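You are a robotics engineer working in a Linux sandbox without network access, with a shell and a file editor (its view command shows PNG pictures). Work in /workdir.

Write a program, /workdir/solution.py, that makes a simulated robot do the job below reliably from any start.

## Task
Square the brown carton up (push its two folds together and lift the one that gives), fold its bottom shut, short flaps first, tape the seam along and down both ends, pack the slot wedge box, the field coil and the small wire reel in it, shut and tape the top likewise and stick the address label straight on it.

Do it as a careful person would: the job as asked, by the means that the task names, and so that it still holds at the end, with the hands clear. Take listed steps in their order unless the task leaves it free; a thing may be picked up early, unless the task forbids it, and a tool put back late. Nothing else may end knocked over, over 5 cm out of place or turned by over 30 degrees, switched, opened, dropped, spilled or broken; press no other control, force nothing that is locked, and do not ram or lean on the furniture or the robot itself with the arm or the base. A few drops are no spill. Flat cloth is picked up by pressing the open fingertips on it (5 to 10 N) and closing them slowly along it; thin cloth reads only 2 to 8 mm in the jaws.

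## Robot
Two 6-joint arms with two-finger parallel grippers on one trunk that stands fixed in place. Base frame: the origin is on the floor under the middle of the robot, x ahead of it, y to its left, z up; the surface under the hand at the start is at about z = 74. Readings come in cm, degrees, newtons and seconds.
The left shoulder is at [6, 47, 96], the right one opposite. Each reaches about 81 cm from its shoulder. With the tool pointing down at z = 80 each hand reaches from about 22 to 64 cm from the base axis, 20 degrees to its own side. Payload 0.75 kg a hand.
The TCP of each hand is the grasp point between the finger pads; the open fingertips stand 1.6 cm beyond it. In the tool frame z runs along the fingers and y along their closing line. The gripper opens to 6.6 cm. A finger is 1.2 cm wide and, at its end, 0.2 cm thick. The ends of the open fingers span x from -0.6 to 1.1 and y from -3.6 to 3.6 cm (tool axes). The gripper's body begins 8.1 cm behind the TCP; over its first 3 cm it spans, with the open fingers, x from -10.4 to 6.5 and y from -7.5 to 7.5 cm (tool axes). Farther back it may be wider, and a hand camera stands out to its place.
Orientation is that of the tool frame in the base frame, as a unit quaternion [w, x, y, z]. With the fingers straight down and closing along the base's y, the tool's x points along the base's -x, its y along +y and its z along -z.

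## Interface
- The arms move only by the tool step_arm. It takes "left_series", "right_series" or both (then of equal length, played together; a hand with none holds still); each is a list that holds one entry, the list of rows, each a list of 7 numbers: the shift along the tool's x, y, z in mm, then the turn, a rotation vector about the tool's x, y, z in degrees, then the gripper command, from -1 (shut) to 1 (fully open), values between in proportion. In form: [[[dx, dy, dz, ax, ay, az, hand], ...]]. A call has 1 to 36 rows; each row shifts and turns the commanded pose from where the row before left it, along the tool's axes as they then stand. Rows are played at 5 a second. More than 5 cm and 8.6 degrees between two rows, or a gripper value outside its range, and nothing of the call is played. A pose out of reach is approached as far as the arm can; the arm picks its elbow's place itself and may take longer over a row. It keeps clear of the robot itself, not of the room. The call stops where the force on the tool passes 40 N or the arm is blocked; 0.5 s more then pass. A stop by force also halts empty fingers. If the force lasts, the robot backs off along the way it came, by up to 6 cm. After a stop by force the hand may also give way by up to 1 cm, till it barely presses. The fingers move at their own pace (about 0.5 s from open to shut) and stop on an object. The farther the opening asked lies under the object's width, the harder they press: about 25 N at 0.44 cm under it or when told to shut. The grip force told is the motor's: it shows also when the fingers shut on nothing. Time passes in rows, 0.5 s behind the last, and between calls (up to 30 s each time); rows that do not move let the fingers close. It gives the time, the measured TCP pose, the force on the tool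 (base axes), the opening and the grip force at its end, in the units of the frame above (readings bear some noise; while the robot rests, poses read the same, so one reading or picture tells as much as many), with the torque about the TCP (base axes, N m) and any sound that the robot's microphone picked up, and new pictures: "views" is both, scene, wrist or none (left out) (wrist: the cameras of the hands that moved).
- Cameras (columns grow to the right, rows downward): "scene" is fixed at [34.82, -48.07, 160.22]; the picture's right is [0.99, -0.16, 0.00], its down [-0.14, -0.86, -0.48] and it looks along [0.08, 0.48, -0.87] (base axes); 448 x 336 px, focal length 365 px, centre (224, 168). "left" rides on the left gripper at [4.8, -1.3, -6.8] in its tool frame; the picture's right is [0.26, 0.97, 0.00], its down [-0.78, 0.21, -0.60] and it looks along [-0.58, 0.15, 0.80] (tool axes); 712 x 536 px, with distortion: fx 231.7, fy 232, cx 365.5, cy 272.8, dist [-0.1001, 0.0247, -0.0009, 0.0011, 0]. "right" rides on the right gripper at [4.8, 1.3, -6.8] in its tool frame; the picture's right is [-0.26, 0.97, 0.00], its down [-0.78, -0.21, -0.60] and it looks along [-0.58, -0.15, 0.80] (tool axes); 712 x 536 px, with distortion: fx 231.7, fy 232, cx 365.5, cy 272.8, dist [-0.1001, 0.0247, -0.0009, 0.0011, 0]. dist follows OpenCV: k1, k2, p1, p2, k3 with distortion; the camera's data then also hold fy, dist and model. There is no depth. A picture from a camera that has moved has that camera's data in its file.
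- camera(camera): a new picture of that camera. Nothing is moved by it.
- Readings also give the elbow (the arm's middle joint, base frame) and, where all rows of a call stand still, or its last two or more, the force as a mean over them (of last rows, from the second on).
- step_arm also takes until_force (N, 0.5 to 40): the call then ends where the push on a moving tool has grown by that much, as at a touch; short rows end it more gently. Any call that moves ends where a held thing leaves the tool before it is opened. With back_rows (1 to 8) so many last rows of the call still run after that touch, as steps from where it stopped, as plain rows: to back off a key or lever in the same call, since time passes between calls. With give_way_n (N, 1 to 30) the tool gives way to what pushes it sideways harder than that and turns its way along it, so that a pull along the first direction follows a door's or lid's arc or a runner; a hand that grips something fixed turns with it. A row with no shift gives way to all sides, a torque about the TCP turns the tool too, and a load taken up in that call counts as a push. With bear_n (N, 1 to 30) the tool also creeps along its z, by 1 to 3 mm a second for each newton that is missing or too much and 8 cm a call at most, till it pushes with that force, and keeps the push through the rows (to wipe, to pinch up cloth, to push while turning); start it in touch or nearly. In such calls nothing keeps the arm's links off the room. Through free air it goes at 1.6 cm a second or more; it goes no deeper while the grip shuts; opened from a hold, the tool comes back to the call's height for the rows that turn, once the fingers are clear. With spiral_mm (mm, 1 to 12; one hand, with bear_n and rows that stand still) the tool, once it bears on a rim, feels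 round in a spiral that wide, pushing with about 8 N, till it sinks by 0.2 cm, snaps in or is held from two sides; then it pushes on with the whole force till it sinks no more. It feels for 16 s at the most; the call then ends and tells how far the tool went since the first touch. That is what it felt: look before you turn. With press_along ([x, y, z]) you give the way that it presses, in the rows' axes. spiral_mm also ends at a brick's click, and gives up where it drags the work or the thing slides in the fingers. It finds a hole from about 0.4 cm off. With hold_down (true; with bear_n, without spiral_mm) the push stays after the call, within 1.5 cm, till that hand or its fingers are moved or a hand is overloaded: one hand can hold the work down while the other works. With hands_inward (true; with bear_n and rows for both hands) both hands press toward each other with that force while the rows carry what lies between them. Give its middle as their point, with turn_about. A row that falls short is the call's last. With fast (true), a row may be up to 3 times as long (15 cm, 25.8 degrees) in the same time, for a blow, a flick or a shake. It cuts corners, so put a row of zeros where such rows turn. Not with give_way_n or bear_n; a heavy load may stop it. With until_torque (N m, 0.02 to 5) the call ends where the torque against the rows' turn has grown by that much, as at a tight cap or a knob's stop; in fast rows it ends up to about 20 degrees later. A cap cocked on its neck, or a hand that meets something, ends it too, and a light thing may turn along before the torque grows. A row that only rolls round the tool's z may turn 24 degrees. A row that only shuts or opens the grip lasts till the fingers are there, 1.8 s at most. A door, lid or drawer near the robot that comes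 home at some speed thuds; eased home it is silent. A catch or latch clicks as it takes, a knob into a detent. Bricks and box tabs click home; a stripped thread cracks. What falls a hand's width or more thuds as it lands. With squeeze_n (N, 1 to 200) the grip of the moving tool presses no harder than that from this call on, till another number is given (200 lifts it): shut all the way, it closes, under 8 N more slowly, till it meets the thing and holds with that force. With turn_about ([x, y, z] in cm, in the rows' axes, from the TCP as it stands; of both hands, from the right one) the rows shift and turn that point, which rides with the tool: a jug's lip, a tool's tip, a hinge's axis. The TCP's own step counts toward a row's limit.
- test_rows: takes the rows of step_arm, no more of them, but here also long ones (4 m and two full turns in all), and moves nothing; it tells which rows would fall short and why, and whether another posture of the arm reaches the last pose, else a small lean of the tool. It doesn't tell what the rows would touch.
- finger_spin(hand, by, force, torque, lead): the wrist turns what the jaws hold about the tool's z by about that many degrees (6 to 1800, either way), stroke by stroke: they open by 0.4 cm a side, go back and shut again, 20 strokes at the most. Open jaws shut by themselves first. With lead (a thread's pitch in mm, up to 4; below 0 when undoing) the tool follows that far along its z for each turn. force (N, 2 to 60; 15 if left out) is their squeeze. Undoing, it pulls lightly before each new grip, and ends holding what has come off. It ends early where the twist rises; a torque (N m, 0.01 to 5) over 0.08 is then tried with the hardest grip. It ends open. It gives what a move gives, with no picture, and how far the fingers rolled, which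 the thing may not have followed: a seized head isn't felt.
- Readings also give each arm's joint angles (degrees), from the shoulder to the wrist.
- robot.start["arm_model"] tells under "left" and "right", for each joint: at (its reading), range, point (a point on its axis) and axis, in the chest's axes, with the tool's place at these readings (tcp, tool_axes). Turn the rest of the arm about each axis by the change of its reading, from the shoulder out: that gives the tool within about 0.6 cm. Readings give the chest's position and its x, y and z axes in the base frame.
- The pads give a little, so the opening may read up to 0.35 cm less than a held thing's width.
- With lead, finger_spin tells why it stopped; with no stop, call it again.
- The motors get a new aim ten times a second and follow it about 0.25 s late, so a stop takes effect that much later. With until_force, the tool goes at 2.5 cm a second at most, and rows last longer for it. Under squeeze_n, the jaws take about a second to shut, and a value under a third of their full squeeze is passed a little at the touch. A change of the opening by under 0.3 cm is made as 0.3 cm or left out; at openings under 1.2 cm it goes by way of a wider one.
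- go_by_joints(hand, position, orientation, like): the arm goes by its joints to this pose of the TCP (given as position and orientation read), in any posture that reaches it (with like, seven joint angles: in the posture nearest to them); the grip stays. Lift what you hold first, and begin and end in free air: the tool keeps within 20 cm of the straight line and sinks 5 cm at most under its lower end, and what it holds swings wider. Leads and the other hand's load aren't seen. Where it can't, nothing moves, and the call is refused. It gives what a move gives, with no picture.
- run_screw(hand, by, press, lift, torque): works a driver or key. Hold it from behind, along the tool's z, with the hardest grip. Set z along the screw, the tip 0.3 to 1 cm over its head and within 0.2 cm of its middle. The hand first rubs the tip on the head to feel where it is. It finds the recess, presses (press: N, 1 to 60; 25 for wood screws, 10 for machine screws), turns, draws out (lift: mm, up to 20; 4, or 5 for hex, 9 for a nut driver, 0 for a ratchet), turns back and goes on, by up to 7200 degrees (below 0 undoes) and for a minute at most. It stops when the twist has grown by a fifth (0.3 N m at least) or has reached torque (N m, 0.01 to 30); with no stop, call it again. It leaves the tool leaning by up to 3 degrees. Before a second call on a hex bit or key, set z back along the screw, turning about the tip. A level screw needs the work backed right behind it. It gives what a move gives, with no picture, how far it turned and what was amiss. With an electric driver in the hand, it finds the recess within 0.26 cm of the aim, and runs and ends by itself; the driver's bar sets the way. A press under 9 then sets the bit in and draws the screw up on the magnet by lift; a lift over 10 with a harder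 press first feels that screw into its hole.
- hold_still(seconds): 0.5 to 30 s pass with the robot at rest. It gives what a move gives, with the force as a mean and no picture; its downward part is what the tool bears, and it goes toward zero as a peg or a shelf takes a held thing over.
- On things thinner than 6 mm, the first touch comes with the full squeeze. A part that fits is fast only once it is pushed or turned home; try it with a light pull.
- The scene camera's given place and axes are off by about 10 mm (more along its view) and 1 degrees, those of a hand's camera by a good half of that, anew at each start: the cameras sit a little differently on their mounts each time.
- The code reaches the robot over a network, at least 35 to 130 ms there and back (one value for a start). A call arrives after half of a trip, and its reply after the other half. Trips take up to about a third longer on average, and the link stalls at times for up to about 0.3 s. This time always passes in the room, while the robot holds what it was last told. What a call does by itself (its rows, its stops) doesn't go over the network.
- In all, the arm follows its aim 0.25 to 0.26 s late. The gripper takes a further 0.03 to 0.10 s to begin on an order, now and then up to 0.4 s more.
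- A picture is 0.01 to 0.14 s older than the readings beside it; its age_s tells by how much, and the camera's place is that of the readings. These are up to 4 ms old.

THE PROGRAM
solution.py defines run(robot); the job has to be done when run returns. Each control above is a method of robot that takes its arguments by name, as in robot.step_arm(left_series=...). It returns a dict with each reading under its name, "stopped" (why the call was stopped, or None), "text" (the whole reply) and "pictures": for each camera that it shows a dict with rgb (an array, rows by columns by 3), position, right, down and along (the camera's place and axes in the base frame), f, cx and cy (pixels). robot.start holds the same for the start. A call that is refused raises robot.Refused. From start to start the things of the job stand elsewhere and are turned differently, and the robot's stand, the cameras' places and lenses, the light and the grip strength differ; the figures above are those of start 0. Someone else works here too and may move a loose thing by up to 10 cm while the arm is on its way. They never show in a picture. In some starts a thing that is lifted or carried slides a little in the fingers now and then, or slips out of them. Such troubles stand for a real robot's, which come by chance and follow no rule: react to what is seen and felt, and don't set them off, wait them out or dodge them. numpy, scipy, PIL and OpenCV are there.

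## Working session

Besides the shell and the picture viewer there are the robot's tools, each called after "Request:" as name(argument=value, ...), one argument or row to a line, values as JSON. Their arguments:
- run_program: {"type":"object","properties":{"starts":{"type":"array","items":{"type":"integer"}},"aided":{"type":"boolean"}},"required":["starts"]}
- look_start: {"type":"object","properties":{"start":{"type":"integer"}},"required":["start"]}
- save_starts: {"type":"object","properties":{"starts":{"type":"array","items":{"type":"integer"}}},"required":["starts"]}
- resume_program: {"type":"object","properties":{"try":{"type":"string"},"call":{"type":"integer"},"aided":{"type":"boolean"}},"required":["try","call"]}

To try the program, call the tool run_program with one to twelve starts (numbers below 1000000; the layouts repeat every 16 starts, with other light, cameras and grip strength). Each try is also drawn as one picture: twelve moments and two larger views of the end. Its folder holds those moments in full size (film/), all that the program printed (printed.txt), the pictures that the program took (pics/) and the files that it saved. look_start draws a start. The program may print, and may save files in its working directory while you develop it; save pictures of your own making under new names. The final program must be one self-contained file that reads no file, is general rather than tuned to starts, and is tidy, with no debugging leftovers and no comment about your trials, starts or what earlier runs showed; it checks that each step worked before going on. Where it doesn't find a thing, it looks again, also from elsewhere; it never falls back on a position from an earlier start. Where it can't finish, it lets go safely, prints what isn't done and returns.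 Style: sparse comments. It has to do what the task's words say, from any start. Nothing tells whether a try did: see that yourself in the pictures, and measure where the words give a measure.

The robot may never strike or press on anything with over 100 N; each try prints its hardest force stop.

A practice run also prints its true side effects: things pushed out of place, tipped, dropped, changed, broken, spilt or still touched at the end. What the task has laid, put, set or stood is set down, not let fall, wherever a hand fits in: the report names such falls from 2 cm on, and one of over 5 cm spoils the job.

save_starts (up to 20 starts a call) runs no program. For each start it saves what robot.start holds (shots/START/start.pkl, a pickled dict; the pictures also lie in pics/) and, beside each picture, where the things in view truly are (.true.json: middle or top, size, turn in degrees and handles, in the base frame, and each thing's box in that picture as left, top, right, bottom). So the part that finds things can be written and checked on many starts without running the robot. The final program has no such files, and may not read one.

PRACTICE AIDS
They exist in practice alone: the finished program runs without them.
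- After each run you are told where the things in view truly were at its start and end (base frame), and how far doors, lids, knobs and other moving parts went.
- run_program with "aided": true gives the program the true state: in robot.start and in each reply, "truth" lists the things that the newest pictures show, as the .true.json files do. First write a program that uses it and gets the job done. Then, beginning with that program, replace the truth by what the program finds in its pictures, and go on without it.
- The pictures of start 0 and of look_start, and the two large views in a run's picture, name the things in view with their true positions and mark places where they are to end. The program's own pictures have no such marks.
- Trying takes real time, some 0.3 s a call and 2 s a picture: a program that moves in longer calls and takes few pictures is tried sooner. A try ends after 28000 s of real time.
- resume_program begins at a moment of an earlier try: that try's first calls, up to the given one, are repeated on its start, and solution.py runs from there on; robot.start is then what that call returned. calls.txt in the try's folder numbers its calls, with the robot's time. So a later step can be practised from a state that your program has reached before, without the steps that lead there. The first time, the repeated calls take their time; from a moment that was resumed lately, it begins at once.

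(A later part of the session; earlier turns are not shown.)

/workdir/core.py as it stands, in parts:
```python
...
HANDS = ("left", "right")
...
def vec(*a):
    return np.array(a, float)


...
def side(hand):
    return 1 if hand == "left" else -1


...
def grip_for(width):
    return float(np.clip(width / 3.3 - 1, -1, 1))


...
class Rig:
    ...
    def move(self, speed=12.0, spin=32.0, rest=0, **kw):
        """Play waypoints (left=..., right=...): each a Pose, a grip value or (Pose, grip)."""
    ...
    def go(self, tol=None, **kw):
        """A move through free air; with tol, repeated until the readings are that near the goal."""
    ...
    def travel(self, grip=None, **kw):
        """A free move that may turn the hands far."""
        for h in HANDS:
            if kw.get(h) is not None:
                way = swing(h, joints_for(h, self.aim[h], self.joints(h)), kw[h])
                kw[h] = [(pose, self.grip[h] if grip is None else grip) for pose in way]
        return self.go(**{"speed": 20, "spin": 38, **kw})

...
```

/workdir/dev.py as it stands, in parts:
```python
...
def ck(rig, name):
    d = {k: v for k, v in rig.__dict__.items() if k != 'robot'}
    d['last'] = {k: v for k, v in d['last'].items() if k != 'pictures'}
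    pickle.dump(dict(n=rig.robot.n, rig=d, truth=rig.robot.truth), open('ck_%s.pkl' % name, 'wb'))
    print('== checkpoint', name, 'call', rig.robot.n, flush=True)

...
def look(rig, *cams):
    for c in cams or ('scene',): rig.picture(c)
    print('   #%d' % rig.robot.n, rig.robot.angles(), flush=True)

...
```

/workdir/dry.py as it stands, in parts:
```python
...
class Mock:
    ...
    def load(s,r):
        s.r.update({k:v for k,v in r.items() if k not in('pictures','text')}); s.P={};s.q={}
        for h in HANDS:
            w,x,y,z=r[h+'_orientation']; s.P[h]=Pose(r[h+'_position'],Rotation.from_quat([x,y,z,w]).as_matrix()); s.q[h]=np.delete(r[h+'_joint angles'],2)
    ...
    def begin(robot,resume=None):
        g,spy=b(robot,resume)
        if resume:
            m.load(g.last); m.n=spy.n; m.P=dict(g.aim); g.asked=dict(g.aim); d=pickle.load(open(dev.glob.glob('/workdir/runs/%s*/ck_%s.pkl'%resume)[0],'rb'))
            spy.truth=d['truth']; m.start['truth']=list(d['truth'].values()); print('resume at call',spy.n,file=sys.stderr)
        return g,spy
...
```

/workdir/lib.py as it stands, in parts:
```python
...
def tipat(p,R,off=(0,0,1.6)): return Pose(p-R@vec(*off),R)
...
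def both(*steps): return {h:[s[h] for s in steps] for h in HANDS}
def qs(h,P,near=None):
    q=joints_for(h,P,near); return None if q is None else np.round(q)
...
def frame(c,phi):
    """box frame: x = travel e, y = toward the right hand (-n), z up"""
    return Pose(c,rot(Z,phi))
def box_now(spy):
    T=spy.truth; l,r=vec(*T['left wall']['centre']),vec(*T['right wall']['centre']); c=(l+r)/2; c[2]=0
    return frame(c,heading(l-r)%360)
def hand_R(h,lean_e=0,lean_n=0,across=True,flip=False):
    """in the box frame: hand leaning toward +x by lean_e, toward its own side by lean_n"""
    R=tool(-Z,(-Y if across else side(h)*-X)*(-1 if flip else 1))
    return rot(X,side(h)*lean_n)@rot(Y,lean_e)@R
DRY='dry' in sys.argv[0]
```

```bash
cd /workdir
grep -n "checkpoint" runs/023*/printed.txt; head -12 runs/023*/printed.txt | cut -c1-200; cat > exp.py <<'EOF'
from lib import *
def run(robot):
    g,spy=begin(robot,('023','a'))
    B=box_now(spy) if not DRY else frame((37,-2,0),165)
    h='left'
    def P(e,z,lean=0): return B@tipat(vec(e,0,z),hand_R(h,lean,0,across=False))
    g.go(right=g.aim['right']-8*Y)
    g.travel(left=P(8.6,101,10),grip=1.); look(g,'scene','left')
    for z in (93,91,89,87.5):
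        g.move(left=P(8.6,z,10 if z>90 else 0),speed=5); look(g)
    for w in (5,4,3,2,1.2):
        g.move(left=(P(10.6+.5-w/2+.2,87.5),grip_for(w)),speed=4,rest=1); look(g)
    look(g,'left')
    g.move(left=(P(8.6,87.5),1.),rest=1); g.go(left=P(8.6,101,10)); look(g,'scene','left')
    ck(g,'a')
EOF
python3 dry.py 8
```

```text
11:== checkpoint a call 114
35:== checkpoint b call 138
[35.2 -1.   0. ] 106.90515809863567
#106 mv t=117.4 | L[41.3 5.1 103.1] F[-10 9 -5] w4.0 | R[28.9 -7.0 102.8] F[-7 -10 -6] w4.0
#107 mv t=119.0 | L[41.2 5.1 97.7] F[2 0 4] w4.0 | R[29.0 -7.1 97.8] F[-0 2 5] w4.0
#108 mv t=120.3 | L[41.4 5.3 97.6] F[-0 2 3] w0.2 | R[28.8 -7.1 97.6] F[-5 -6 2] w0.2
   #109 babf=2.7 baw=91.1 frtf=1.4 lebf=66.9 lew=88.9 ribf=66.3 riw=88.9 | carton [27.9 -2.9 86.6] yaw -74 tilt 90
#110 mv t=123.3 | L[35.3 6.6 97.7] F[2 -1 4] w0.2 | R[38.6 -10.3 97.6] F[-2 -2 2] w0.2
#111 mv t=124.7 | L[35.1 6.5 97.6] F[2 -2 4] w3.9 | R[38.8 -10.5 97.6] F[3 2 4] w3.9
   #112 babf=1.4 baw=91.8 frbf=1.2 frtf=1.3 lebf=66.6 lew=88.2 ribf=66 ritf=1 riw=88.2 | carton [34.9 -8.6 86.6] yaw -16 tilt 90
#113 mv t=126.0 | L[34.9 6.3 102.7] F[0 -2 -6] w3.9 | R[39.1 -10.6 103.0] F[-12 -14 -7] w3.9
   #114 babf=1.4 baw=91.8 frbf=1.2 frtf=1.3 lebf=66.6 lew=88.2 ribf=66 riw=88.2 | carton [34.9 -8.6 86.6] yaw -16 tilt 90
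== checkpoint a call 114
[37.2 -1.2  0. ] 163.94392340060156
dry ok: calls 141 rows 48resume at call 114
```

```bash
cd /workdir && cat exp.py && cat lib.py && cat core.py && cat dev.py
```

```text
from lib import *
def run(robot):
    g,spy=begin(robot,('023','a'))
    B=box_now(spy) if not DRY else frame((37,-2,0),165)
    h='left'
    def P(e,z,lean=0): return B@tipat(vec(e,0,z),hand_R(h,lean,0,across=False))
    g.go(right=g.aim['right']-8*Y)
    g.travel(left=P(8.6,101,10),grip=1.); look(g,'scene','left')
    for z in (93,91,89,87.5):
        g.move(left=P(8.6,z,10 if z>90 else 0),speed=5); look(g)
    for w in (5,4,3,2,1.2):
        g.move(left=(P(10.6+.5-w/2+.2,87.5),grip_for(w)),speed=4,rest=1); look(g)
    look(g,'left')
    g.move(left=(P(8.6,87.5),1.),rest=1); g.go(left=P(8.6,101,10)); look(g,'scene','left')
    ck(g,'a')
from dev import *
def tipat(p,R,off=(0,0,1.6)): return Pose(p-R@vec(*off),R)
def flat(spy):
    t=spy.truth['brown carton']; c=vec(*t['centre']); c[2]=74; return Pose(c,rot(Z,t['yaw']))
def pointing(z,cam):
    z=unit(z); return tool(z,np.cross(z,cam))
def clamp(c,yaw,lean,out,F=0,incl=45):
    """c middle between the fingertips; long axis e = y turned by yaw; lean<0: hands toward the robot"""
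    Q=rot(Z,yaw)@rot(Y,lean); e=Q[:,1]; d=-Q[:,2]; a=np.radians(incl)
    return {h:tipat(c+side(h)*(10.8+out)*e,pointing(-side(h)*e*np.cos(a)+d*np.sin(a),-d)).pushing(-side(h)*F*e) for h in HANDS}
def both(*steps): return {h:[s[h] for s in steps] for h in HANDS}
def qs(h,P,near=None):
    q=joints_for(h,P,near); return None if q is None else np.round(q)
def pinch2(c,yaw,roll,depth=1.3,beta=35,up=2.0,half=10.35):
    """c = middle of the tube; roll 0 = lying, bottom toward the robot; 90 = bottom up"""
    Q=Pose(c,rot(Z,yaw)@rot(Y,roll)); R=pointing(rot(Y,beta)@X,-Z)
    return {h:Q@Pose((-12.2+depth,side(h)*half,up),R) for h in HANDS}
ROLLER=vec(14.15,-5.05,0)
def gun_grip(gamma,at=-7.0,cam=1):
    """tool pose in the gun frame (a nose, b, c up)"""
    z=rot(Y,-gamma)@-Z
    return Pose((at,-1.67,0),pointing(z,-cam*X))
def gun_pose(p,e,tilt):
    """gun frame with the roller centre at p, travelling along e, handle tilted forward"""
    a=-(Z*np.cos(np.radians(tilt))+e*np.sin(np.radians(tilt))); c=np.cross(Z,e); R=np.column_stack([a,np.cross(c,a),c])
    return Pose(p-R@ROLLER,R)
def frame(c,phi):
    """box frame: x = travel e, y = toward the right hand (-n), z up"""
    return Pose(c,rot(Z,phi))
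def box_now(spy):
    T=spy.truth; l,r=vec(*T['left wall']['centre']),vec(*T['right wall']['centre']); c=(l+r)/2; c[2]=0
    return frame(c,heading(l-r)%360)
def hand_R(h,lean_e=0,lean_n=0,across=True,flip=False):
    """in the box frame: hand leaning toward +x by lean_e, toward its own side by lean_n"""
    R=tool(-Z,(-Y if across else side(h)*-X)*(-1 if flip else 1))
    return rot(X,side(h)*lean_n)@rot(Y,lean_e)@R
DRY='dry' in sys.argv[0]
import numpy as np
import cv2
from scipy.spatial.transform import Rotation

HANDS = ("left", "right")
X, Y, Z = np.eye(3)
DOWN = np.diag([-1.0, 1.0, -1.0])


class Failed(Exception):
    pass


# ---------------------------------------------------------------- geometry

def vec(*a):
    return np.array(a, float)


def unit(v):
    v = np.asarray(v, float)
    return v / np.linalg.norm(v)


def rot(axis, degrees):
    return Rotation.from_rotvec(unit(axis) * degrees, degrees=True).as_matrix()


def rotvec(R):
    return Rotation.from_matrix(R).as_rotvec(degrees=True)


def from_rotvec(v):
    return Rotation.from_rotvec(v, degrees=True).as_matrix()


def heading(v):
    return np.degrees(np.arctan2(v[1], v[0]))


def wrap(a, period=360.0):
    return (a + period / 2) % period - period / 2


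def tool(z, y):
    """Tool axes with the fingers along z, closing as nearly as possible along y."""
    z = unit(z)
    y = unit(y - z * np.dot(y, z))
    return np.column_stack([np.cross(y, z), y, z])


class Pose:
    """A place and axes; for a hand also the force it is to push with there."""

    def __init__(self, p=(0, 0, 0), R=np.eye(3), push=(0, 0, 0)):
        self.p, self.R, self.push = np.array(p, float), np.array(R, float), np.array(push, float)

    def pushing(self, force):
        return Pose(self.p, self.R, force)

    def __matmul__(self, o):
        if isinstance(o, Pose):
            return Pose(self.p + self.R @ o.p, self.R @ o.R)
        return self.p + np.asarray(o, float) @ self.R.T

    def __add__(self, shift):
        return Pose(self.p + shift, self.R, self.push)

    def __sub__(self, shift):
        return Pose(self.p - shift, self.R, self.push)

    def inv(self):
        return Pose(-self.R.T @ self.p, self.R.T)

    def back(self, cm):
        return self + self.R[:, 2] * -cm

    def turned(self, axis, degrees, about=None):
        about = self.p if about is None else about
        Q = rot(axis, degrees)
        return Pose(about + Q @ (self.p - about), Q @ self.R, self.push)

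    def toward(self, o, t):
        return Pose(self.p + t * (o.p - self.p), self.R @ from_rotvec(t * rotvec(self.R.T @ o.R)),
                    self.push + t * (o.push - self.push))

    def gap(self, o):
        return np.linalg.norm(o.p - self.p), np.linalg.norm(rotvec(self.R.T @ o.R))


# ---------------------------------------------------------------- arms

UPPER, UPPER_BEND, FORE, HAND_LEN = 30.59, 11.2, 30.0, 20.0
LIMITS = np.array([[-175, 175], [-104, 70], [2, 178], [-175, 175], [-105, 126], [-175, 175]], float)


def side(hand):
    return 1 if hand == "left" else -1


def shoulder(hand):
    return vec(6, 47 * side(hand), 96)


def joints_for(hand, pose, near=None):
    """Joint angles that reach the pose: those next to `near`, else with the wrist bent the usual way."""
    s = -side(hand)
    w = pose.p - HAND_LEN * pose.R[:, 2] - shoulder(hand)
    d = np.linalg.norm(w)
    if d > UPPER + FORE - 0.05:
        return None
    az = heading(w)
    slope = np.degrees(np.arctan2(np.hypot(w[0], w[1]), w[2]))
    a = np.degrees(np.arccos(np.clip((UPPER ** 2 + d * d - FORE ** 2) / (2 * UPPER * d), -1, 1)))
    b = np.degrees(np.arccos(np.clip((FORE ** 2 + d * d - UPPER ** 2) / (2 * FORE * d), -1, 1)))
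    q2 = slope - a - UPPER_BEND
    M = (rot(Z, az) @ rot(Y, slope + b)).T @ pose.R
    bend = np.degrees(np.arccos(np.clip(M[2, 2], -1, 1)))
    r1, r2 = heading(M[:, 2]), np.degrees(np.arctan2(M[2, 1], -M[2, 0]))
    both = [vec(s * az, q2, slope + b - q2, wrap(s * r1 + k), m * bend, wrap(s * r2 + k))
            for k, m in ((0, 1), (180, -1))]
    if near is None:
        return both[0]
    for q in both:
        q[[3, 5]] = near[[3, 5]] + wrap(q[[3, 5]] - near[[3, 5]])
    return min(both, key=lambda q: np.abs(q - near)[3:].sum())


def arm_frames(hand, q):
    """Tool pose, and each joint's axis and a point on it."""
    s = -side(hand)
    R1 = rot(Z, s * q[0])
    elbow = shoulder(hand) + UPPER * (R1 @ rot(Y, q[1] + UPPER_BEND))[:, 2]
    R3 = R1 @ rot(Y, q[1] + q[2])
    wrist = elbow + FORE * R3[:, 2]
    R5 = R3 @ rot(Z, s * q[3]) @ rot(Y, q[4])
    axes = np.array([s * Z, R1[:, 1], R1[:, 1], s * R3[:, 2], R5[:, 1], s * R5[:, 2]])
    points = np.array([shoulder(hand), shoulder(hand), elbow, wrist, wrist, wrist])
    return Pose(wrist + HAND_LEN * R5[:, 2], R5 @ rot(Z, s * q[5])), axes, points


def joint_room(q):
    return -99.0 if q is None else float(np.minimum(q - LIMITS[:, 0], LIMITS[:, 1] - q).min())


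def swing(hand, q0, goal):
    """Poses from the joints q0 to the goal: the TCP goes straight while the wrist joints turn evenly."""
    q1 = joints_for(hand, goal)
    if joint_room(q1) < 0:
        raise Failed(f"the {hand} hand cannot reach {np.round(goal.p)}")
    p0, way = arm_frames(hand, q0)[0].p, []
    for t in np.linspace(0, 1, 13)[1:-1]:
        q = q0 + t * (q1 - q0)
        for _ in range(6):
            pose, axes, points = arm_frames(hand, q)
            J = np.radians(np.cross(axes[:3], pose.p - points[:3]).T)
            q[:3] += np.linalg.solve(J.T @ J + 0.003 * np.eye(3), J.T @ (p0 + t * (goal.p - p0) - pose.p))
            q[2] = max(q[2], 22)
        way.append(arm_frames(hand, q)[0])
    return way + [goal]


def grip_for(width):
    return float(np.clip(width / 3.3 - 1, -1, 1))


STICTION = vec(0.17, 0.62, 0.45, 0.17, 0.15, 0.13)
SAG = vec(0, 0.020, 0.023, 0.04, 0.035, 0.03)
GIVE = vec(0.787, 0.2, 0.2, 0.743, 0.35, 1.5) / 100


def command_for(hand, q, drift, push=(0, 0, 0)):
    """The pose to ask for so that the soft joints, moving the ways in `drift`, come to rest at q."""
    pose, axes, points = arm_frames(hand, q)
    lever = np.einsum("ij,ij->i", axes, np.cross(pose @ vec(-1.5, 0, -11) - points, -Z))
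    torque = np.einsum("ij,ij->i", axes, np.cross(pose @ vec(0, 0, 1.6) - points, push))
    return arm_frames(hand, q + STICTION * drift - SAG * lever + GIVE * torque)[0]


class Rig:
    """Turns wanted poses (aim) into rows, making up for the joints' sag and friction."""

    def __init__(self, robot):
        self.robot = robot
        self.last = robot.start
        self.grip = {h: 1.0 for h in HANDS}
        self.drift = {h: np.zeros(6) for h in HANDS}
        self.aim = {h: self.at(h) for h in HANDS}
        self.asked = {h: command_for(h, self.joints(h), 0) for h in HANDS}

    def at(self, hand):
        w, x, y, z = self.last[hand + "_orientation"]
        return Pose(self.last[hand + "_position"], Rotation.from_quat([x, y, z, w]).as_matrix())

    def joints(self, hand):
        return np.delete(np.array(self.last[hand + "_joint angles"], float), 2)

    def width(self, hand):
        return self.last[hand + "_gripper_width"]

    def force(self, hand):
        return np.array(self.last[hand + "_wrist_force"], float)

    def lag(self, hand):
        return self.aim[hand].p - self.at(hand).p

    def call(self, name, **kw):
        self.last = getattr(self.robot, name)(**kw)
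        return self.last

    def move(self, speed=12.0, spin=32.0, rest=0, **kw):
        """Play waypoints (left=..., right=...): each a Pose, a grip value or (Pose, grip)."""
        ways = {h: kw.pop(h) for h in HANDS if h in kw}
        ways = {h: w if isinstance(w, list) else [w] for h, w in ways.items() if w is not None}
        now = {h: (self.aim[h], self.grip[h]) for h in ways}
        steps = {h: [] for h in ways}
        for i in range(max(map(len, ways.values()))):
            goal, n = {}, 1
            for h, w in ways.items():
                item = w[min(i, len(w) - 1)]
                if isinstance(item, Pose):
                    item = (item, now[h][1])
                elif not isinstance(item, tuple):
                    item = (now[h][0], item)
                goal[h] = item
                cm, deg = now[h][0].gap(item[0])
                newtons = np.linalg.norm(item[0].push - now[h][0].push)
                n = max(n, int(np.ceil(max(cm * 5 / speed, deg * 5 / spin, newtons / 5) - 1e-6)))
            for h in ways:
                steps[h] += [(now[h][0].toward(goal[h][0], (k + 1) / n), goal[h][1]) for k in range(n)]
            now = goal
        rows = {h: self.compensate(h, steps[h] + [now[h]] * rest) for h in ways}
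        total = len(next(iter(rows.values())))
        size = int(np.ceil(total / np.ceil(total / 36)))
        for i in range(0, total, size):
            if not self.play({h: r[i:i + size] for h, r in rows.items()}, **kw):
                return False
        return True

    def compensate(self, hand, steps):
        q = joints_for(hand, self.aim[hand], self.joints(hand))
        q = self.joints(hand) if q is None else q
        drift, asked, out = self.drift[hand], self.asked[hand], []
        for pose, grip in steps:
            new = joints_for(hand, pose, q)
            if joint_room(new) < 0:
                raise Failed(f"the {hand} hand cannot reach {np.round(pose.p)}")
            drift = np.clip(drift + (new - q) / 0.12, -1, 1)
            q, want = new, command_for(hand, new, drift, pose.push)
            cm, deg = asked.gap(want)
            asked = asked.toward(want, 1 / max(1, cm / 4.95, deg / 8.5))
            out.append((asked, grip, pose, drift))
        return out

    def play(self, rows, **kw):
        for h, chunk in rows.items():
            poses = [self.asked[h]] + [row[0] for row in chunk]
            shifts = [a.inv() @ b for a, b in zip(poses, poses[1:])]
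            kw[h + "_series"] = [[[float(v) for v in (*(10 * d.p), *rotvec(d.R), row[1])]
                                  for d, row in zip(shifts, chunk)]]
        reply = self.call("step_arm", views="none", **kw)
        cut = bool(reply["stopped"]) or "commanded pose" in reply["text"] or "out of reach" in reply["text"]
        for h, chunk in rows.items():
            self.asked[h], self.grip[h], self.aim[h], self.drift[h] = chunk[-1]
            if cut:
                self.aim[h] = self.at(h)
                self.asked[h] = command_for(h, self.joints(h), self.drift[h])
        return not cut

    def learn(self, *hands, gain=0.8):
        """In free air: take what is left of the error into the idea of the commanded pose."""
        for h in hands:
            q = joints_for(h, self.at(h), self.joints(h))
            if q is not None:
                self.asked[h] = self.asked[h].toward(command_for(h, q, self.drift[h]), gain)
                self.aim[h] = self.at(h)

    def go(self, tol=None, **kw):
        """A move through free air; with tol, repeated until the readings are that near the goal."""
        hands = [h for h in HANDS if kw.get(h) is not None]
        done = self.move(**kw)
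        goals = {h: self.aim[h] for h in hands}
        self.learn(*hands)
        for _ in range(3 if tol and done else 0):
            off = {h: g for h, g in goals.items()
                   if self.at(h).gap(g)[0] > tol or self.at(h).gap(g)[1] > 5 * tol}
            if not off:
                break
            self.move(**off)
            self.learn(*off)
        return done

    def travel(self, grip=None, **kw):
        """A free move that may turn the hands far."""
        for h in HANDS:
            if kw.get(h) is not None:
                way = swing(h, joints_for(h, self.aim[h], self.joints(h)), kw[h])
                kw[h] = [(pose, self.grip[h] if grip is None else grip) for pose in way]
        return self.go(**{"speed": 20, "spin": 38, **kw})

    def picture(self, camera):
        return View(self.robot.camera(camera=camera)["pictures"][camera])


# ---------------------------------------------------------------- cameras

class View:
    """One picture with its lens and place."""

    def __init__(self, pic):
        self.rgb = np.asarray(pic["rgb"])
        U, _, V = np.linalg.svd(np.column_stack([pic["right"], pic["down"], pic["along"]]))
        self.pose = Pose(pic["position"], U @ V)
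        self.K = np.array([[pic["f"], 0, pic["cx"]], [0, pic.get("fy", pic["f"]), pic["cy"]], [0, 0, 1.0]])
        self.dist = np.array(pic.get("dist", np.zeros(5)), float)

    def project(self, points):
        c = self.pose.inv() @ points
        depth = np.maximum(c[..., 2], 1e-3)
        x, y = c[..., 0] / depth, c[..., 1] / depth
        k1, k2, p1, p2, k3 = self.dist
        r = np.minimum(x * x + y * y, 9.0)
        s = 1 + r * (k1 + r * (k2 + r * k3))
        xd = x * s + 2 * p1 * x * y + p2 * (r + 2 * x * x)
        yd = y * s + p1 * (r + 2 * y * y) + 2 * p2 * x * y
        return np.stack([self.K[0, 2] + self.K[0, 0] * xd, self.K[1, 2] + self.K[1, 1] * yd], -1)

    def rays(self, pixels):
        pixels = np.asarray(pixels, float)
        xy = cv2.undistortPointsIter(pixels.reshape(-1, 1, 2), self.K, self.dist, None, None,
                                     (cv2.TERM_CRITERIA_COUNT, 25, 0)).reshape(-1, 2)
        d = np.column_stack([xy, np.ones(len(xy))]) @ self.pose.R.T
        return (d / np.linalg.norm(d, axis=1, keepdims=True)).reshape(pixels.shape[:-1] + (3,))

    def on_level(self, pixels, z):
        d = self.rays(pixels)
        return self.pose.p + d * ((z - self.pose.p[2]) / d[..., 2:])

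    def sample(self, points, image=None):
        uv = np.clip(self.project(points), -1e4, 1e4).astype(np.float32)
        return cv2.remap(self.rgb if image is None else image, uv[..., 0], uv[..., 1], cv2.INTER_LINEAR)
"""Development harness: logging, checkpoints."""
import sys, os, pickle, time, glob
sys.path.insert(0, '/workdir')
import numpy as np
from core import *
np.set_printoptions(precision=1, suppress=True, linewidth=200)
STD = ('stops so far','clock','left_','right_','chest','right joints','left joints')
def f1(v): return '[' + ' '.join('%.1f' % x for x in v) + ']'

class Spy:
    def __init__(s, robot, n0=0):
        s._r = robot; s.n = n0; s.start = robot.start; s.Refused = robot.Refused; s.rig = None; s.truth = {}
        s.quiet = False; s.npic = 0; s.log = []
        s._truth(robot.start)
    def _truth(s, r):
        s.fresh = {t['name'].replace('brown carton ', ''): t for t in r.get('truth', [])}
        s.truth.update(s.fresh)
    def __getattr__(s, name):
        fn = getattr(s._r, name)
        def w(**kw):
            r = fn(**kw); s.n += 1
            s.reads = {**s.__dict__.get('reads', {}), **{k: v for k, v in r.items() if k not in ('pictures', 'text')}}
            if r.get('pictures'):
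                s._truth(r)
                for c, p in r['pictures'].items():
                    pickle.dump(dict(pic=p, read=s.reads), open('p%03d_%s.pkl' % (s.n, c), 'wb'))
            hs = [h for h in HANDS if h + '_series' in kw or kw.get('hand') == h]
            extra = [l for l in r['text'].split('\n') if not l.startswith(STD)]
            out = '#%d %s t=%s' % (s.n, name.replace('step_arm', 'mv'), r.get('clock'))
            if name == 'camera': out += ' ' + kw['camera']; extra = []
            for h in hs:
                out += ' | %s%s F[%.0f %.0f %.0f] w%.1f' % (h[0].upper(), f1(r[h + '_position']), *r[h + '_wrist_force'], r[h + '_gripper_width'])
            extra = [e[:150] for e in extra if not e.startswith('pictures')]
            if (not s.quiet and name != 'camera') or extra: print(out, *extra, flush=True)
            return r
        return w
    def angles(s):
        return ' '.join('%s=%.4g' % (''.join(w[0] if i else w[:2] for i, w in enumerate(k.split())), t['now']) for k, t in sorted(s.fresh.items()) if 'now' in t and abs(t['now']) > .9) + ' | ' + ' '.join('%s %s yaw %.0f tilt %.0f' % (k[-6:], f1(t['centre']), t['yaw'], t['tilt']) for k, t in s.fresh.items() if k in ('brown carton', 'blue tape gun'))

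def begin(robot, resume=None):
    """resume=(run folder prefix, checkpoint name)"""
    if resume is None:
        spy = Spy(robot); rig = Rig(spy); rig.mem = {}
    else:
        d = pickle.load(open(glob.glob('/workdir/runs/%s*/ck_%s.pkl' % resume)[0], 'rb'))
        spy = Spy(robot, d['n']); rig = Rig.__new__(Rig); rig.__dict__.update(d['rig']); rig.robot = spy
        spy.truth = {**d['truth'], **spy.truth}
    return rig, spy

def ck(rig, name):
    d = {k: v for k, v in rig.__dict__.items() if k != 'robot'}
    d['last'] = {k: v for k, v in d['last'].items() if k != 'pictures'}
    pickle.dump(dict(n=rig.robot.n, rig=d, truth=rig.robot.truth), open('ck_%s.pkl' % name, 'wb'))
    print('== checkpoint', name, 'call', rig.robot.n, flush=True)

def err(rig, h):
    a, m = rig.aim[h], rig.at(h)
    return '%s err %s %s q %s' % (h, f1(m.p - a.p), f1(rotvec(m.R @ a.R.T)), np.round(rig.joints(h)))

def look(rig, *cams):
    for c in cams or ('scene',): rig.picture(c)
    print('   #%d' % rig.robot.n, rig.robot.angles(), flush=True)

def loadpic(run, n):
    f = glob.glob('/workdir/runs/%03d_*/p%03d_*.pkl' % (run, n))[0]
    d = pickle.load(open(f, 'rb')); return View(d['pic']), d['read']
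def readpose(r, h):
    w, x, y, z = r[h + '_orientation']; return Pose(r[h + '_position'], Rotation.from_quat([x, y, z, w]).as_matrix())
def plane(view, o, a, b, ra, rb, sc, gamma=1, step=2):
    """picture resampled on the plane o + a*s + b*t, with a grid"""
    S, T = np.meshgrid(np.arange(ra[0], ra[1], 1 / sc), np.arange(rb[0], rb[1], 1 / sc))
    im = view.sample(o + S[..., None] * a + T[..., None] * b)
    im = np.ascontiguousarray((255 * (im / 255.) ** gamma).astype(np.uint8))
    ov = im.copy()
    for s in range(int(np.ceil(ra[0] / step)) * step, int(ra[1]), step):
        x = int((s - ra[0]) * sc); cv2.line(ov, (x, 0), (x, 9999), (0, 255, 0), 1); cv2.putText(im, str(s), (x + 2, 12), 0, .4, (255, 255, 0))
    for t in range(int(np.ceil(rb[0] / step)) * step, int(rb[1]), step):
        y = int((t - rb[0]) * sc); cv2.line(ov, (0, y), (9999, y), (0, 255, 0), 1); cv2.putText(im, str(t), (0, y - 2), 0, .4, (255, 255, 0))
    return np.where(ov.sum(2, keepdims=True) == 255, (im * .7 + ov * .3), im).astype(np.uint8)
def show(ims, cols=None, name='a'):
    cols = cols or len(ims); h = max(i.shape[0] for i in ims); w = max(i.shape[1] for i in ims)
    G = np.zeros((h * ((len(ims) + cols - 1) // cols), w * cols, 3), np.uint8)
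    for k, i in enumerate(ims): G[h * (k // cols):h * (k // cols) + i.shape[0], w * (k % cols):w * (k % cols) + i.shape[1]] = i if i.ndim == 3 else i[..., None]
    cv2.imwrite('/workdir/tmp/%s.png' % name, G[..., ::-1])
```

Request:
resume_program(
  try="023_start8",
  call=114,
  aided=true,
)

```text
start 8: the program ran to its end; ended at 148 s after 27 calls; force stops 0; side effects: none; picture: runs/024_start8/film.png
truly, at the start (base frame, cm): brown carton middle [46.4, 6.7, 74.2], turned -86.0 degrees; slot wedge box middle [42.7, 32.4, 76.1], turned -86.0 degrees; brown carton inside top [42.0, 6.4, 81.8], turned -86.0 degrees; field coil middle [51.3, 37.8, 76.2], turned -86.0 degrees; small wire reel middle [52.0, 28.0, 76.5], turned -86.0 degrees; address label middle [35.3, -33.2, 81.5], turned -82.0 degrees; packing board middle [47.5, 32.7, 74.3], turned -86.0 degrees; brown carton back bottom flap middle [38.6, -8.8, 75.1], turned to 0.0 degrees (shut 90.0, open 0.0); brown carton back wall middle [47.5, -8.2, 75.1], turned to 178.0 degrees (shut 90.0, open 0.0); brown carton front bottom flap middle [37.6, 6.1, 74.2], turned to 0.0 degrees (shut 90.0, open 0.0); brown carton left bottom flap middle [37.8, 9.2, 74.8], turned to 0.0 degrees (shut 90.0, open 0.0); brown carton left wall middle [46.2, 9.8, 74.8], turned to 2.0 degrees (shut 90.0, open 0.0); label feeder middle [38.6, -32.7, 77.7], turned -82.0 degrees; brown carton back top flap middle [56.4, -7.6, 75.1], turned to 0.0 degrees (shut 90.0, open 0.0); brown carton left top flap middle [54.7, 10.4, 74.8], turned to 0.0 degrees (shut 90.0, open 0.0); brown carton front top flap middle [55.3, 7.4, 74.2], turned to 0.0 degrees (shut 90.0, open 0.0)
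truly, at the end (base frame, cm): brown carton middle [35.3, -8.2, 86.6], turned -15.0 degrees; slot wedge box middle [44.6, 35.0, 76.1], turned -96.0 degrees; brown carton inside top [37.3, -0.8, 91.1], turned -15.0 degrees; field coil middle [54.0, 38.8, 76.2], turned -96.0 degrees; small wire reel middle [53.0, 29.1, 76.5], turned -97.0 degrees; address label middle [35.3, -33.2, 81.5], turned -82.0 degrees; brown carton left bottom flap middle [30.9, 0.8, 90.8], turned to 98.5 degrees (shut 90.0, open 0.0); brown carton front bottom flap middle [35.3, -8.1, 95.5], turned to 1.5 degrees (shut 90.0, open 0.0); brown carton back bottom flap middle [40.0, 6.4, 95.5], turned to 0.3 degrees (shut 90.0, open 0.0); brown carton left wall middle [27.3, 2.0, 86.6], turned to 87.4 degrees (shut 90.0, open 0.0); brown carton right bottom flap middle [44.6, -2.7, 92.9], turned to 65.9 degrees (shut 90.0, open 0.0); brown carton back wall middle [40.0, 6.4, 86.6], turned to 92.6 degrees (shut 90.0, open 0.0); brown carton right wall middle [47.9, -3.7, 86.6], turned to 87.4 degrees (shut 90.0, open 0.0); brown carton left top flap middle [27.4, 2.0, 78.2], turned to 0.4 degrees (shut 90.0, open 0.0); brown carton front top flap middle [35.3, -8.1, 77.8], turned to 1.1 degrees (shut 90.0, open 0.0); brown carton back top flap middle [40.0, 6.4, 77.8], turned to 0.6 degrees (shut 90.0, open 0.0)
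truly, parts that move: brown carton back bottom flap turns from 90 (shut) to 0 (open) degrees: 0 at the start, -1.4 to 2.7 on the way, 0.3 at the end; brown carton back wall turns from 90 (shut) to 0 (open) degrees: 178 at the start, 91.1 to 178 on the way, 92.6 at the end; brown carton front bottom flap turns from 90 (shut) to 0 (open) degrees: 0 at the start, -1.4 to 2.6 on the way, 1.5 at the end; brown carton left bottom flap turns from 90 (shut) to 0 (open) degrees: 0 at the start, 0 to 167.5 on the way, 98.5 at the end; brown carton left wall turns from 90 (shut) to 0 (open) degrees: 2 at the start, 2 to 88.9 on the way, 87.4 at the end; brown carton back top flap turns from 90 (shut) to 0 (open) degrees: 0 at the start, -0.3 to 0.7 on the way, 0.6 at the end; brown carton left top flap turns from 90 (shut) to 0 (open) degrees: 0 at the start, 0 to 0.5 on the way, 0.4 at the end; brown carton front top flap turns from 90 (shut) to 0 (open) degrees: 0 at the start, 0 to 2 on the way, 1.1 at the end
#115 mv t=127.4 | R[39.0 -18.5 102.8] F[12 10 5] w3.9
#116 mv t=131.8 | L[28.6 1.1 102.8] F[-6 16 -6] w6.6
   #118 babf=1.4 baw=91.8 frbf=1.2 frtf=1.3 lebf=66.6 lew=88.2 ribf=66 riw=88.2 | carton [34.9 -8.6 86.6] yaw -16 tilt 90
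#119 mv t=134.2 | L[28.8 1.4 94.6] F[-1 -1 4] w6.6
   #120 babf=1.4 baw=91.8 frbf=1.2 frtf=1.3 lebf=68.3 lew=88.2 ribf=66 riw=88.2 | carton [34.9 -8.6 86.6] yaw -16 tilt 90
#121 mv t=135.3 | L[28.9 1.4 92.7] F[1 -1 6] w6.6
   #122 babf=1.4 baw=91.8 frbf=1.2 frtf=1.3 lebf=84.4 lew=88.2 ribf=66 riw=88.2 | carton [34.8 -8.6 86.6] yaw -16 tilt 90
#123 mv t=136.3 | L[28.9 1.2 90.8] F[-6 14 1] w6.6
   #124 babf=1.1 baw=92.4 frbf=1.2 frtf=1.3 lebf=108.8 lew=87.6 ribf=66 riw=87.6 | carton [34.7 -8.6 86.6] yaw -16 tilt 90
#125 mv t=137.3 | L[29.0 1.3 89.3] F[0 -1 7] w6.6
   #126 babf=1 baw=92.4 frbf=1.2 frtf=1.2 lebf=121.2 lew=87.6 ribf=66 riw=87.6 | carton [34.7 -8.6 86.6] yaw -16 tilt 90
#127 mv t=138.3 | L[28.9 1.4 89.1] F[6 -14 1] w4.9
   #128 baw=92.5 frbf=1.2 frtf=1.1 lebf=129.4 lew=87.5 ribf=66 riw=87.5 | carton [34.9 -8.6 86.6] yaw -16 tilt 90
#129 mv t=139.3 | L[28.6 1.6 89.1] F[9 -17 1] w3.9
   #130 baw=92.5 frbf=1.2 lebf=136.3 lew=87.5 ribf=66 riw=87.5 | carton [35.0 -8.6 86.7] yaw -17 tilt 90
#131 mv t=140.8 | L[28.2 1.7 89.1] F[5 -10 3] w3.0 stopped in row 2 (left hand): the held thing left the tool; the commanded pose is now the measured one
   #132 baw=92.6 frbf=1.4 lebf=144.8 lew=87.4 ribf=66 riw=87.4 | carton [35.0 -8.6 86.8] yaw -17 tilt 90
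#133 mv t=142.2 | L[28.0 1.8 89.1] F[5 -9 2] w2.0 stopped in row 3 (left hand): the held thing left the tool; the commanded pose is now the measured one
   #134 baw=92.6 frbf=1.4 frtf=1.1 lebf=156.4 lew=87.4 ribf=65.9 riw=87.4 | carton [35.4 -8.6 86.7] yaw -16 tilt 90
#135 mv t=144.0 | L[27.6 1.8 89.0] F[4 -9 2] w1.2 stopped in row 3 (left hand): the held thing left the tool; the commanded pose is now the measured one
   #136 baw=92.7 frbf=1.5 frtf=1.3 lebf=167.5 lew=87.3 ribf=65.9 riw=87.3 | carton [35.7 -8.6 86.7] yaw -15 tilt 90
   #137 baw=92.7 frbf=1.5 frtf=1.3 lebf=167.5 lew=87.3 ribf=65.9 riw=87.3 | carton [35.7 -8.6 86.7] yaw -15 tilt 90
#138 mv t=145.7 | L[28.9 1.0 89.0] F[-8 12 2] w6.6
#139 mv t=147.4 | L[28.8 1.1 101.8] F[1 -2 -5] w6.6
   #141 baw=92.6 frbf=1.5 frtf=1.1 lebf=98.5 lew=87.4 ribf=65.9 riw=87.4 | carton [35.3 -8.2 86.6] yaw -15 tilt 90
== checkpoint a call 141
```

```bash
cd /workdir
python3 - <<'EOF'
import json
d=json.load(open('shots/8/pics/000_scene.true.json')) if False else None
import glob
for f in glob.glob('shots/8/**/*.true.json',recursive=True):
    d=json.load(open(f))
    T=d if isinstance(d,list) else d.get('things',d)
    for t in T:
        if 'gun' in t['name'] or 'tape' in t['name'] or 'label' in t['name']: print(f[-25:],t)
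EOF
cat > exp.py <<'EOF'
from lib import *
def run(robot):
    g,spy=begin(robot,('024','a'))
    B=box_now(spy) if not DRY else frame((37.6,-1,0),165)
    h='right'
    def P(e,z,lean=0): return B@tipat(vec(-e,0,z),hand_R(h,-lean,0,across=False))
    g.go(left=g.aim['left']+8*Y)
    g.travel(right=P(8.6,102,10),grip=1.)
    g.move(right=[P(8.6,93,10),P(8.6,88.3,5)],speed=7); look(g)
    for w in (4,2):
        g.move(right=(P(10.6+.5-w/2+.2,88.3,5),grip_for(w)),speed=4,rest=1); look(g)
    g.move(right=(P(8.6,88.3,5),1.),rest=1); g.go(right=P(8.6,102,10)); look(g)
    ck(g,'a')
    B=box_now(spy) if not DRY else B
    def A(ang,r=5.3,lean=25,out=0):
        a=np.radians(ang)
        return {h:B@tipat(vec(side(h)*2.5,-side(h)*(7.4-r*np.sin(a)+(.5+out)*np.cos(a)),91.8+r*np.cos(a)+(.45+out)*np.sin(a)),hand_R(h,0,lean,across=True)) for h in HANDS}
    g.travel(grip=-1.,**{h:p+8*Z for h,p in A(0,out=2).items()})
    g.go(**A(0,out=2))
    g.move(speed=7,**both(*[A(a) for a in (0,15,30,45,60)])); look(g)
    g.move(speed=7,**both(*[A(a) for a in (75,90,93)])); look(g)
    g.go(**{h:p+9*Z for h,p in A(90).items()}); look(g,'scene','left','right')
    ck(g,'b')
EOF
python3 dry.py 8
```

```text
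/pics/000_scene.true.json {'name': 'address label', 'centre': [35.3, -33.2, 81.5], 'size': [6.0, 10.0, 0.0], 'yaw': -82.0, 'tilt': 0, 'foot_top_z': [81.4, 81.6], 'box': [281, 251, 328, 307]}
/pics/000_scene.true.json {'name': 'label feeder', 'centre': [38.6, -32.7, 77.7], 'size': [12.0, 11.8, 7.5], 'yaw': -82.0, 'tilt': 0, 'foot_top_z': [74.0, 81.5], 'box': [273, 229, 348, 302]}
/pics/000_right.true.json {'name': 'address label', 'centre': [35.3, -33.2, 81.5], 'size': [6.0, 10.0, 0.0], 'yaw': -82.0, 'tilt': 0, 'foot_top_z': [81.4, 81.6], 'box': [147, 176, 240, 259]}
/pics/000_right.true.json {'name': 'label feeder', 'centre': [38.6, -32.7, 77.7], 'size': [12.0, 11.8, 7.5], 'yaw': -82.0, 'tilt': 0, 'foot_top_z': [74.0, 81.5], 'box': [157, 170, 290, 283]}
8/pics/000_left.true.json {'name': 'address label', 'centre': [35.3, -33.2, 81.5], 'size': [6.0, 10.0, 0.0], 'yaw': -82.0, 'tilt': 0, 'foot_top_z': [81.4, 81.6]}
8/pics/000_left.true.json {'name': 'label feeder', 'centre': [38.6, -32.7, 77.7], 'size': [12.0, 11.8, 7.5], 'yaw': -82.0, 'tilt': 0, 'foot_top_z': [74.0, 81.5]}resume at call 141
Traceback (most recent call last):
  File "/workdir/dry.py", line 56, in <module>
    with contextlib.redirect_stdout(io.StringIO() if len(sys.argv)<3 else sys.stdout): exp.run(m)
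                                                                                       ~~~~~~~^^^
  File "/workdir/exp.py", line 8, in run
    g.travel(right=P(8.6,102,10),grip=1.)
    ~~~~~~~~^^^^^^^^^^^^^^^^^^^^^^^^^^^^^
  File "/workdir/core.py", line 297, in travel
    way = swing(h, joints_for(h, self.aim[h], self.joints(h)), kw[h])
  File "/workdir/core.py", line 150, in swing
    raise Failed(f"the {hand} hand cannot reach {np.round(goal.p)}")
core.Failed: the right hand cannot reach [ 46.  -3. 104.]
```

```bash
cd /workdir && python3 - <<'EOF'
from lib import *
B=frame((37.6,-1,0),165)
for h,s in (('right',-1),('left',1),('right',1),('left',-1)):
  for flip in (0,1):
    for z,lean,ln in ((102,10,0),(102,0,0),(102,0,15),(100,-10,10),(88.3,5,0)):
        print(h,s,flip,z,lean,ln,qs(h,B@tipat(vec(s*8.6,0,z),hand_R(h,s*lean,ln,across=False,flip=flip))))
EOF
```

```text
right -1 0 102 10 0 None
right -1 0 102 0 0 None
right -1 0 102 0 15 None
right -1 0 100 -10 10 [ 49.  44.  31.  -5.  92. -25.]
right -1 0 88.3 5 0 None
right -1 1 102 10 0 None
right -1 1 102 0 0 None
right -1 1 102 0 15 None
right -1 1 100 -10 10 [ 49.  44.  31.  -5.  92. 155.]
right -1 1 88.3 5 0 None
left 1 0 102 10 0 [ 66.  27.  56.  -8.  90. -39.]
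left 1 0 102 0 0 [ 63.  35.  43.   0. 102. -42.]
left 1 0 102 0 15 [ 59.  23.  63.  11.  83. -47.]
left 1 0 100 -10 10 [ 57.  34.  50.  14.  97. -47.]
left 1 0 88.3 5 0 [ 65.  33.  73.  -4.  71. -39.]
left 1 1 102 10 0 [ 66.  27.  56.  -8.  90. 141.]
left 1 1 102 0 0 [ 63.  35.  43.   0. 102. 138.]
left 1 1 102 0 15 [ 59.  23.  63.  11.  83. 133.]
left 1 1 100 -10 10 [ 57.  34.  50.  14.  97. 133.]
left 1 1 88.3 5 0 [ 65.  33.  73.  -4.  71. 141.]
right 1 0 102 10 0 [ 68.  41.  32. -10. 105. -10.]
right 1 0 102 0 0 [ 64.  46.  23.   0. 111. -11.]
right 1 0 102 0 15 [ 63.  25.  60.   3.  80. -12.]
right 1 0 100 -10 10 [ 59.  32.  53.  12.  88. -16.]
right 1 0 88.3 5 0 [66. 40. 61. -5. 79. -8.]
right 1 1 102 10 0 [ 68.  41.  32. -10. 105. 170.]
right 1 1 102 0 0 [ 64.  46.  23.   0. 111. 169.]
right 1 1 102 0 15 [ 63.  25.  60.   3.  80. 168.]
right 1 1 100 -10 10 [ 59.  32.  53.  12.  88. 164.]
right 1 1 88.3 5 0 [ 66.  40.  61.  -5.  79. 172.]
left -1 0 102 10 0 None
left -1 0 102 0 0 None
left -1 0 102 0 15 None
left -1 0 100 -10 10 None
left -1 0 88.3 5 0 None
left -1 1 102 10 0 None
left -1 1 102 0 0 None
left -1 1 102 0 15 None
left -1 1 100 -10 10 None
left -1 1 88.3 5 0 None
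```

```bash
cd /workdir && sed -i 's/hand_R(h,-lean,0,across=False)/hand_R(h,12,4,across=False)/; s/P(8.6,102,10)/P(8.6,101,10)/g' exp.py && python3 dry.py 8
```

```text
resume at call 141
Traceback (most recent call last):
  File "/workdir/dry.py", line 56, in <module>
    with contextlib.redirect_stdout(io.StringIO() if len(sys.argv)<3 else sys.stdout): exp.run(m)
                                                                                       ~~~~~~~^^^
  File "/workdir/exp.py", line 8, in run
    g.travel(right=P(8.6,101,10),grip=1.)
    ~~~~~~~~^^^^^^^^^^^^^^^^^^^^^^^^^^^^^
  File "/workdir/core.py", line 297, in travel
    way = swing(h, joints_for(h, self.aim[h], self.joints(h)), kw[h])
  File "/workdir/core.py", line 150, in swing
    raise Failed(f"the {hand} hand cannot reach {np.round(goal.p)}")
core.Failed: the right hand cannot reach [ 46.  -3. 103.]
```

```bash
cd /workdir && sed -i 's/hand_R(h,12,4,across=False)/hand_R(h,lean,4 if z<90 else 10,across=False)/; s/P(8.6,101,10)/P(8.6,100,15)/g; s/P(8.6,93,10)/P(8.6,93,12)/; s/88.3,5)/88.3,10)/g' exp.py && python3 dry.py 8
```

```text
dry ok: calls 162 rows 82resume at call 141
```

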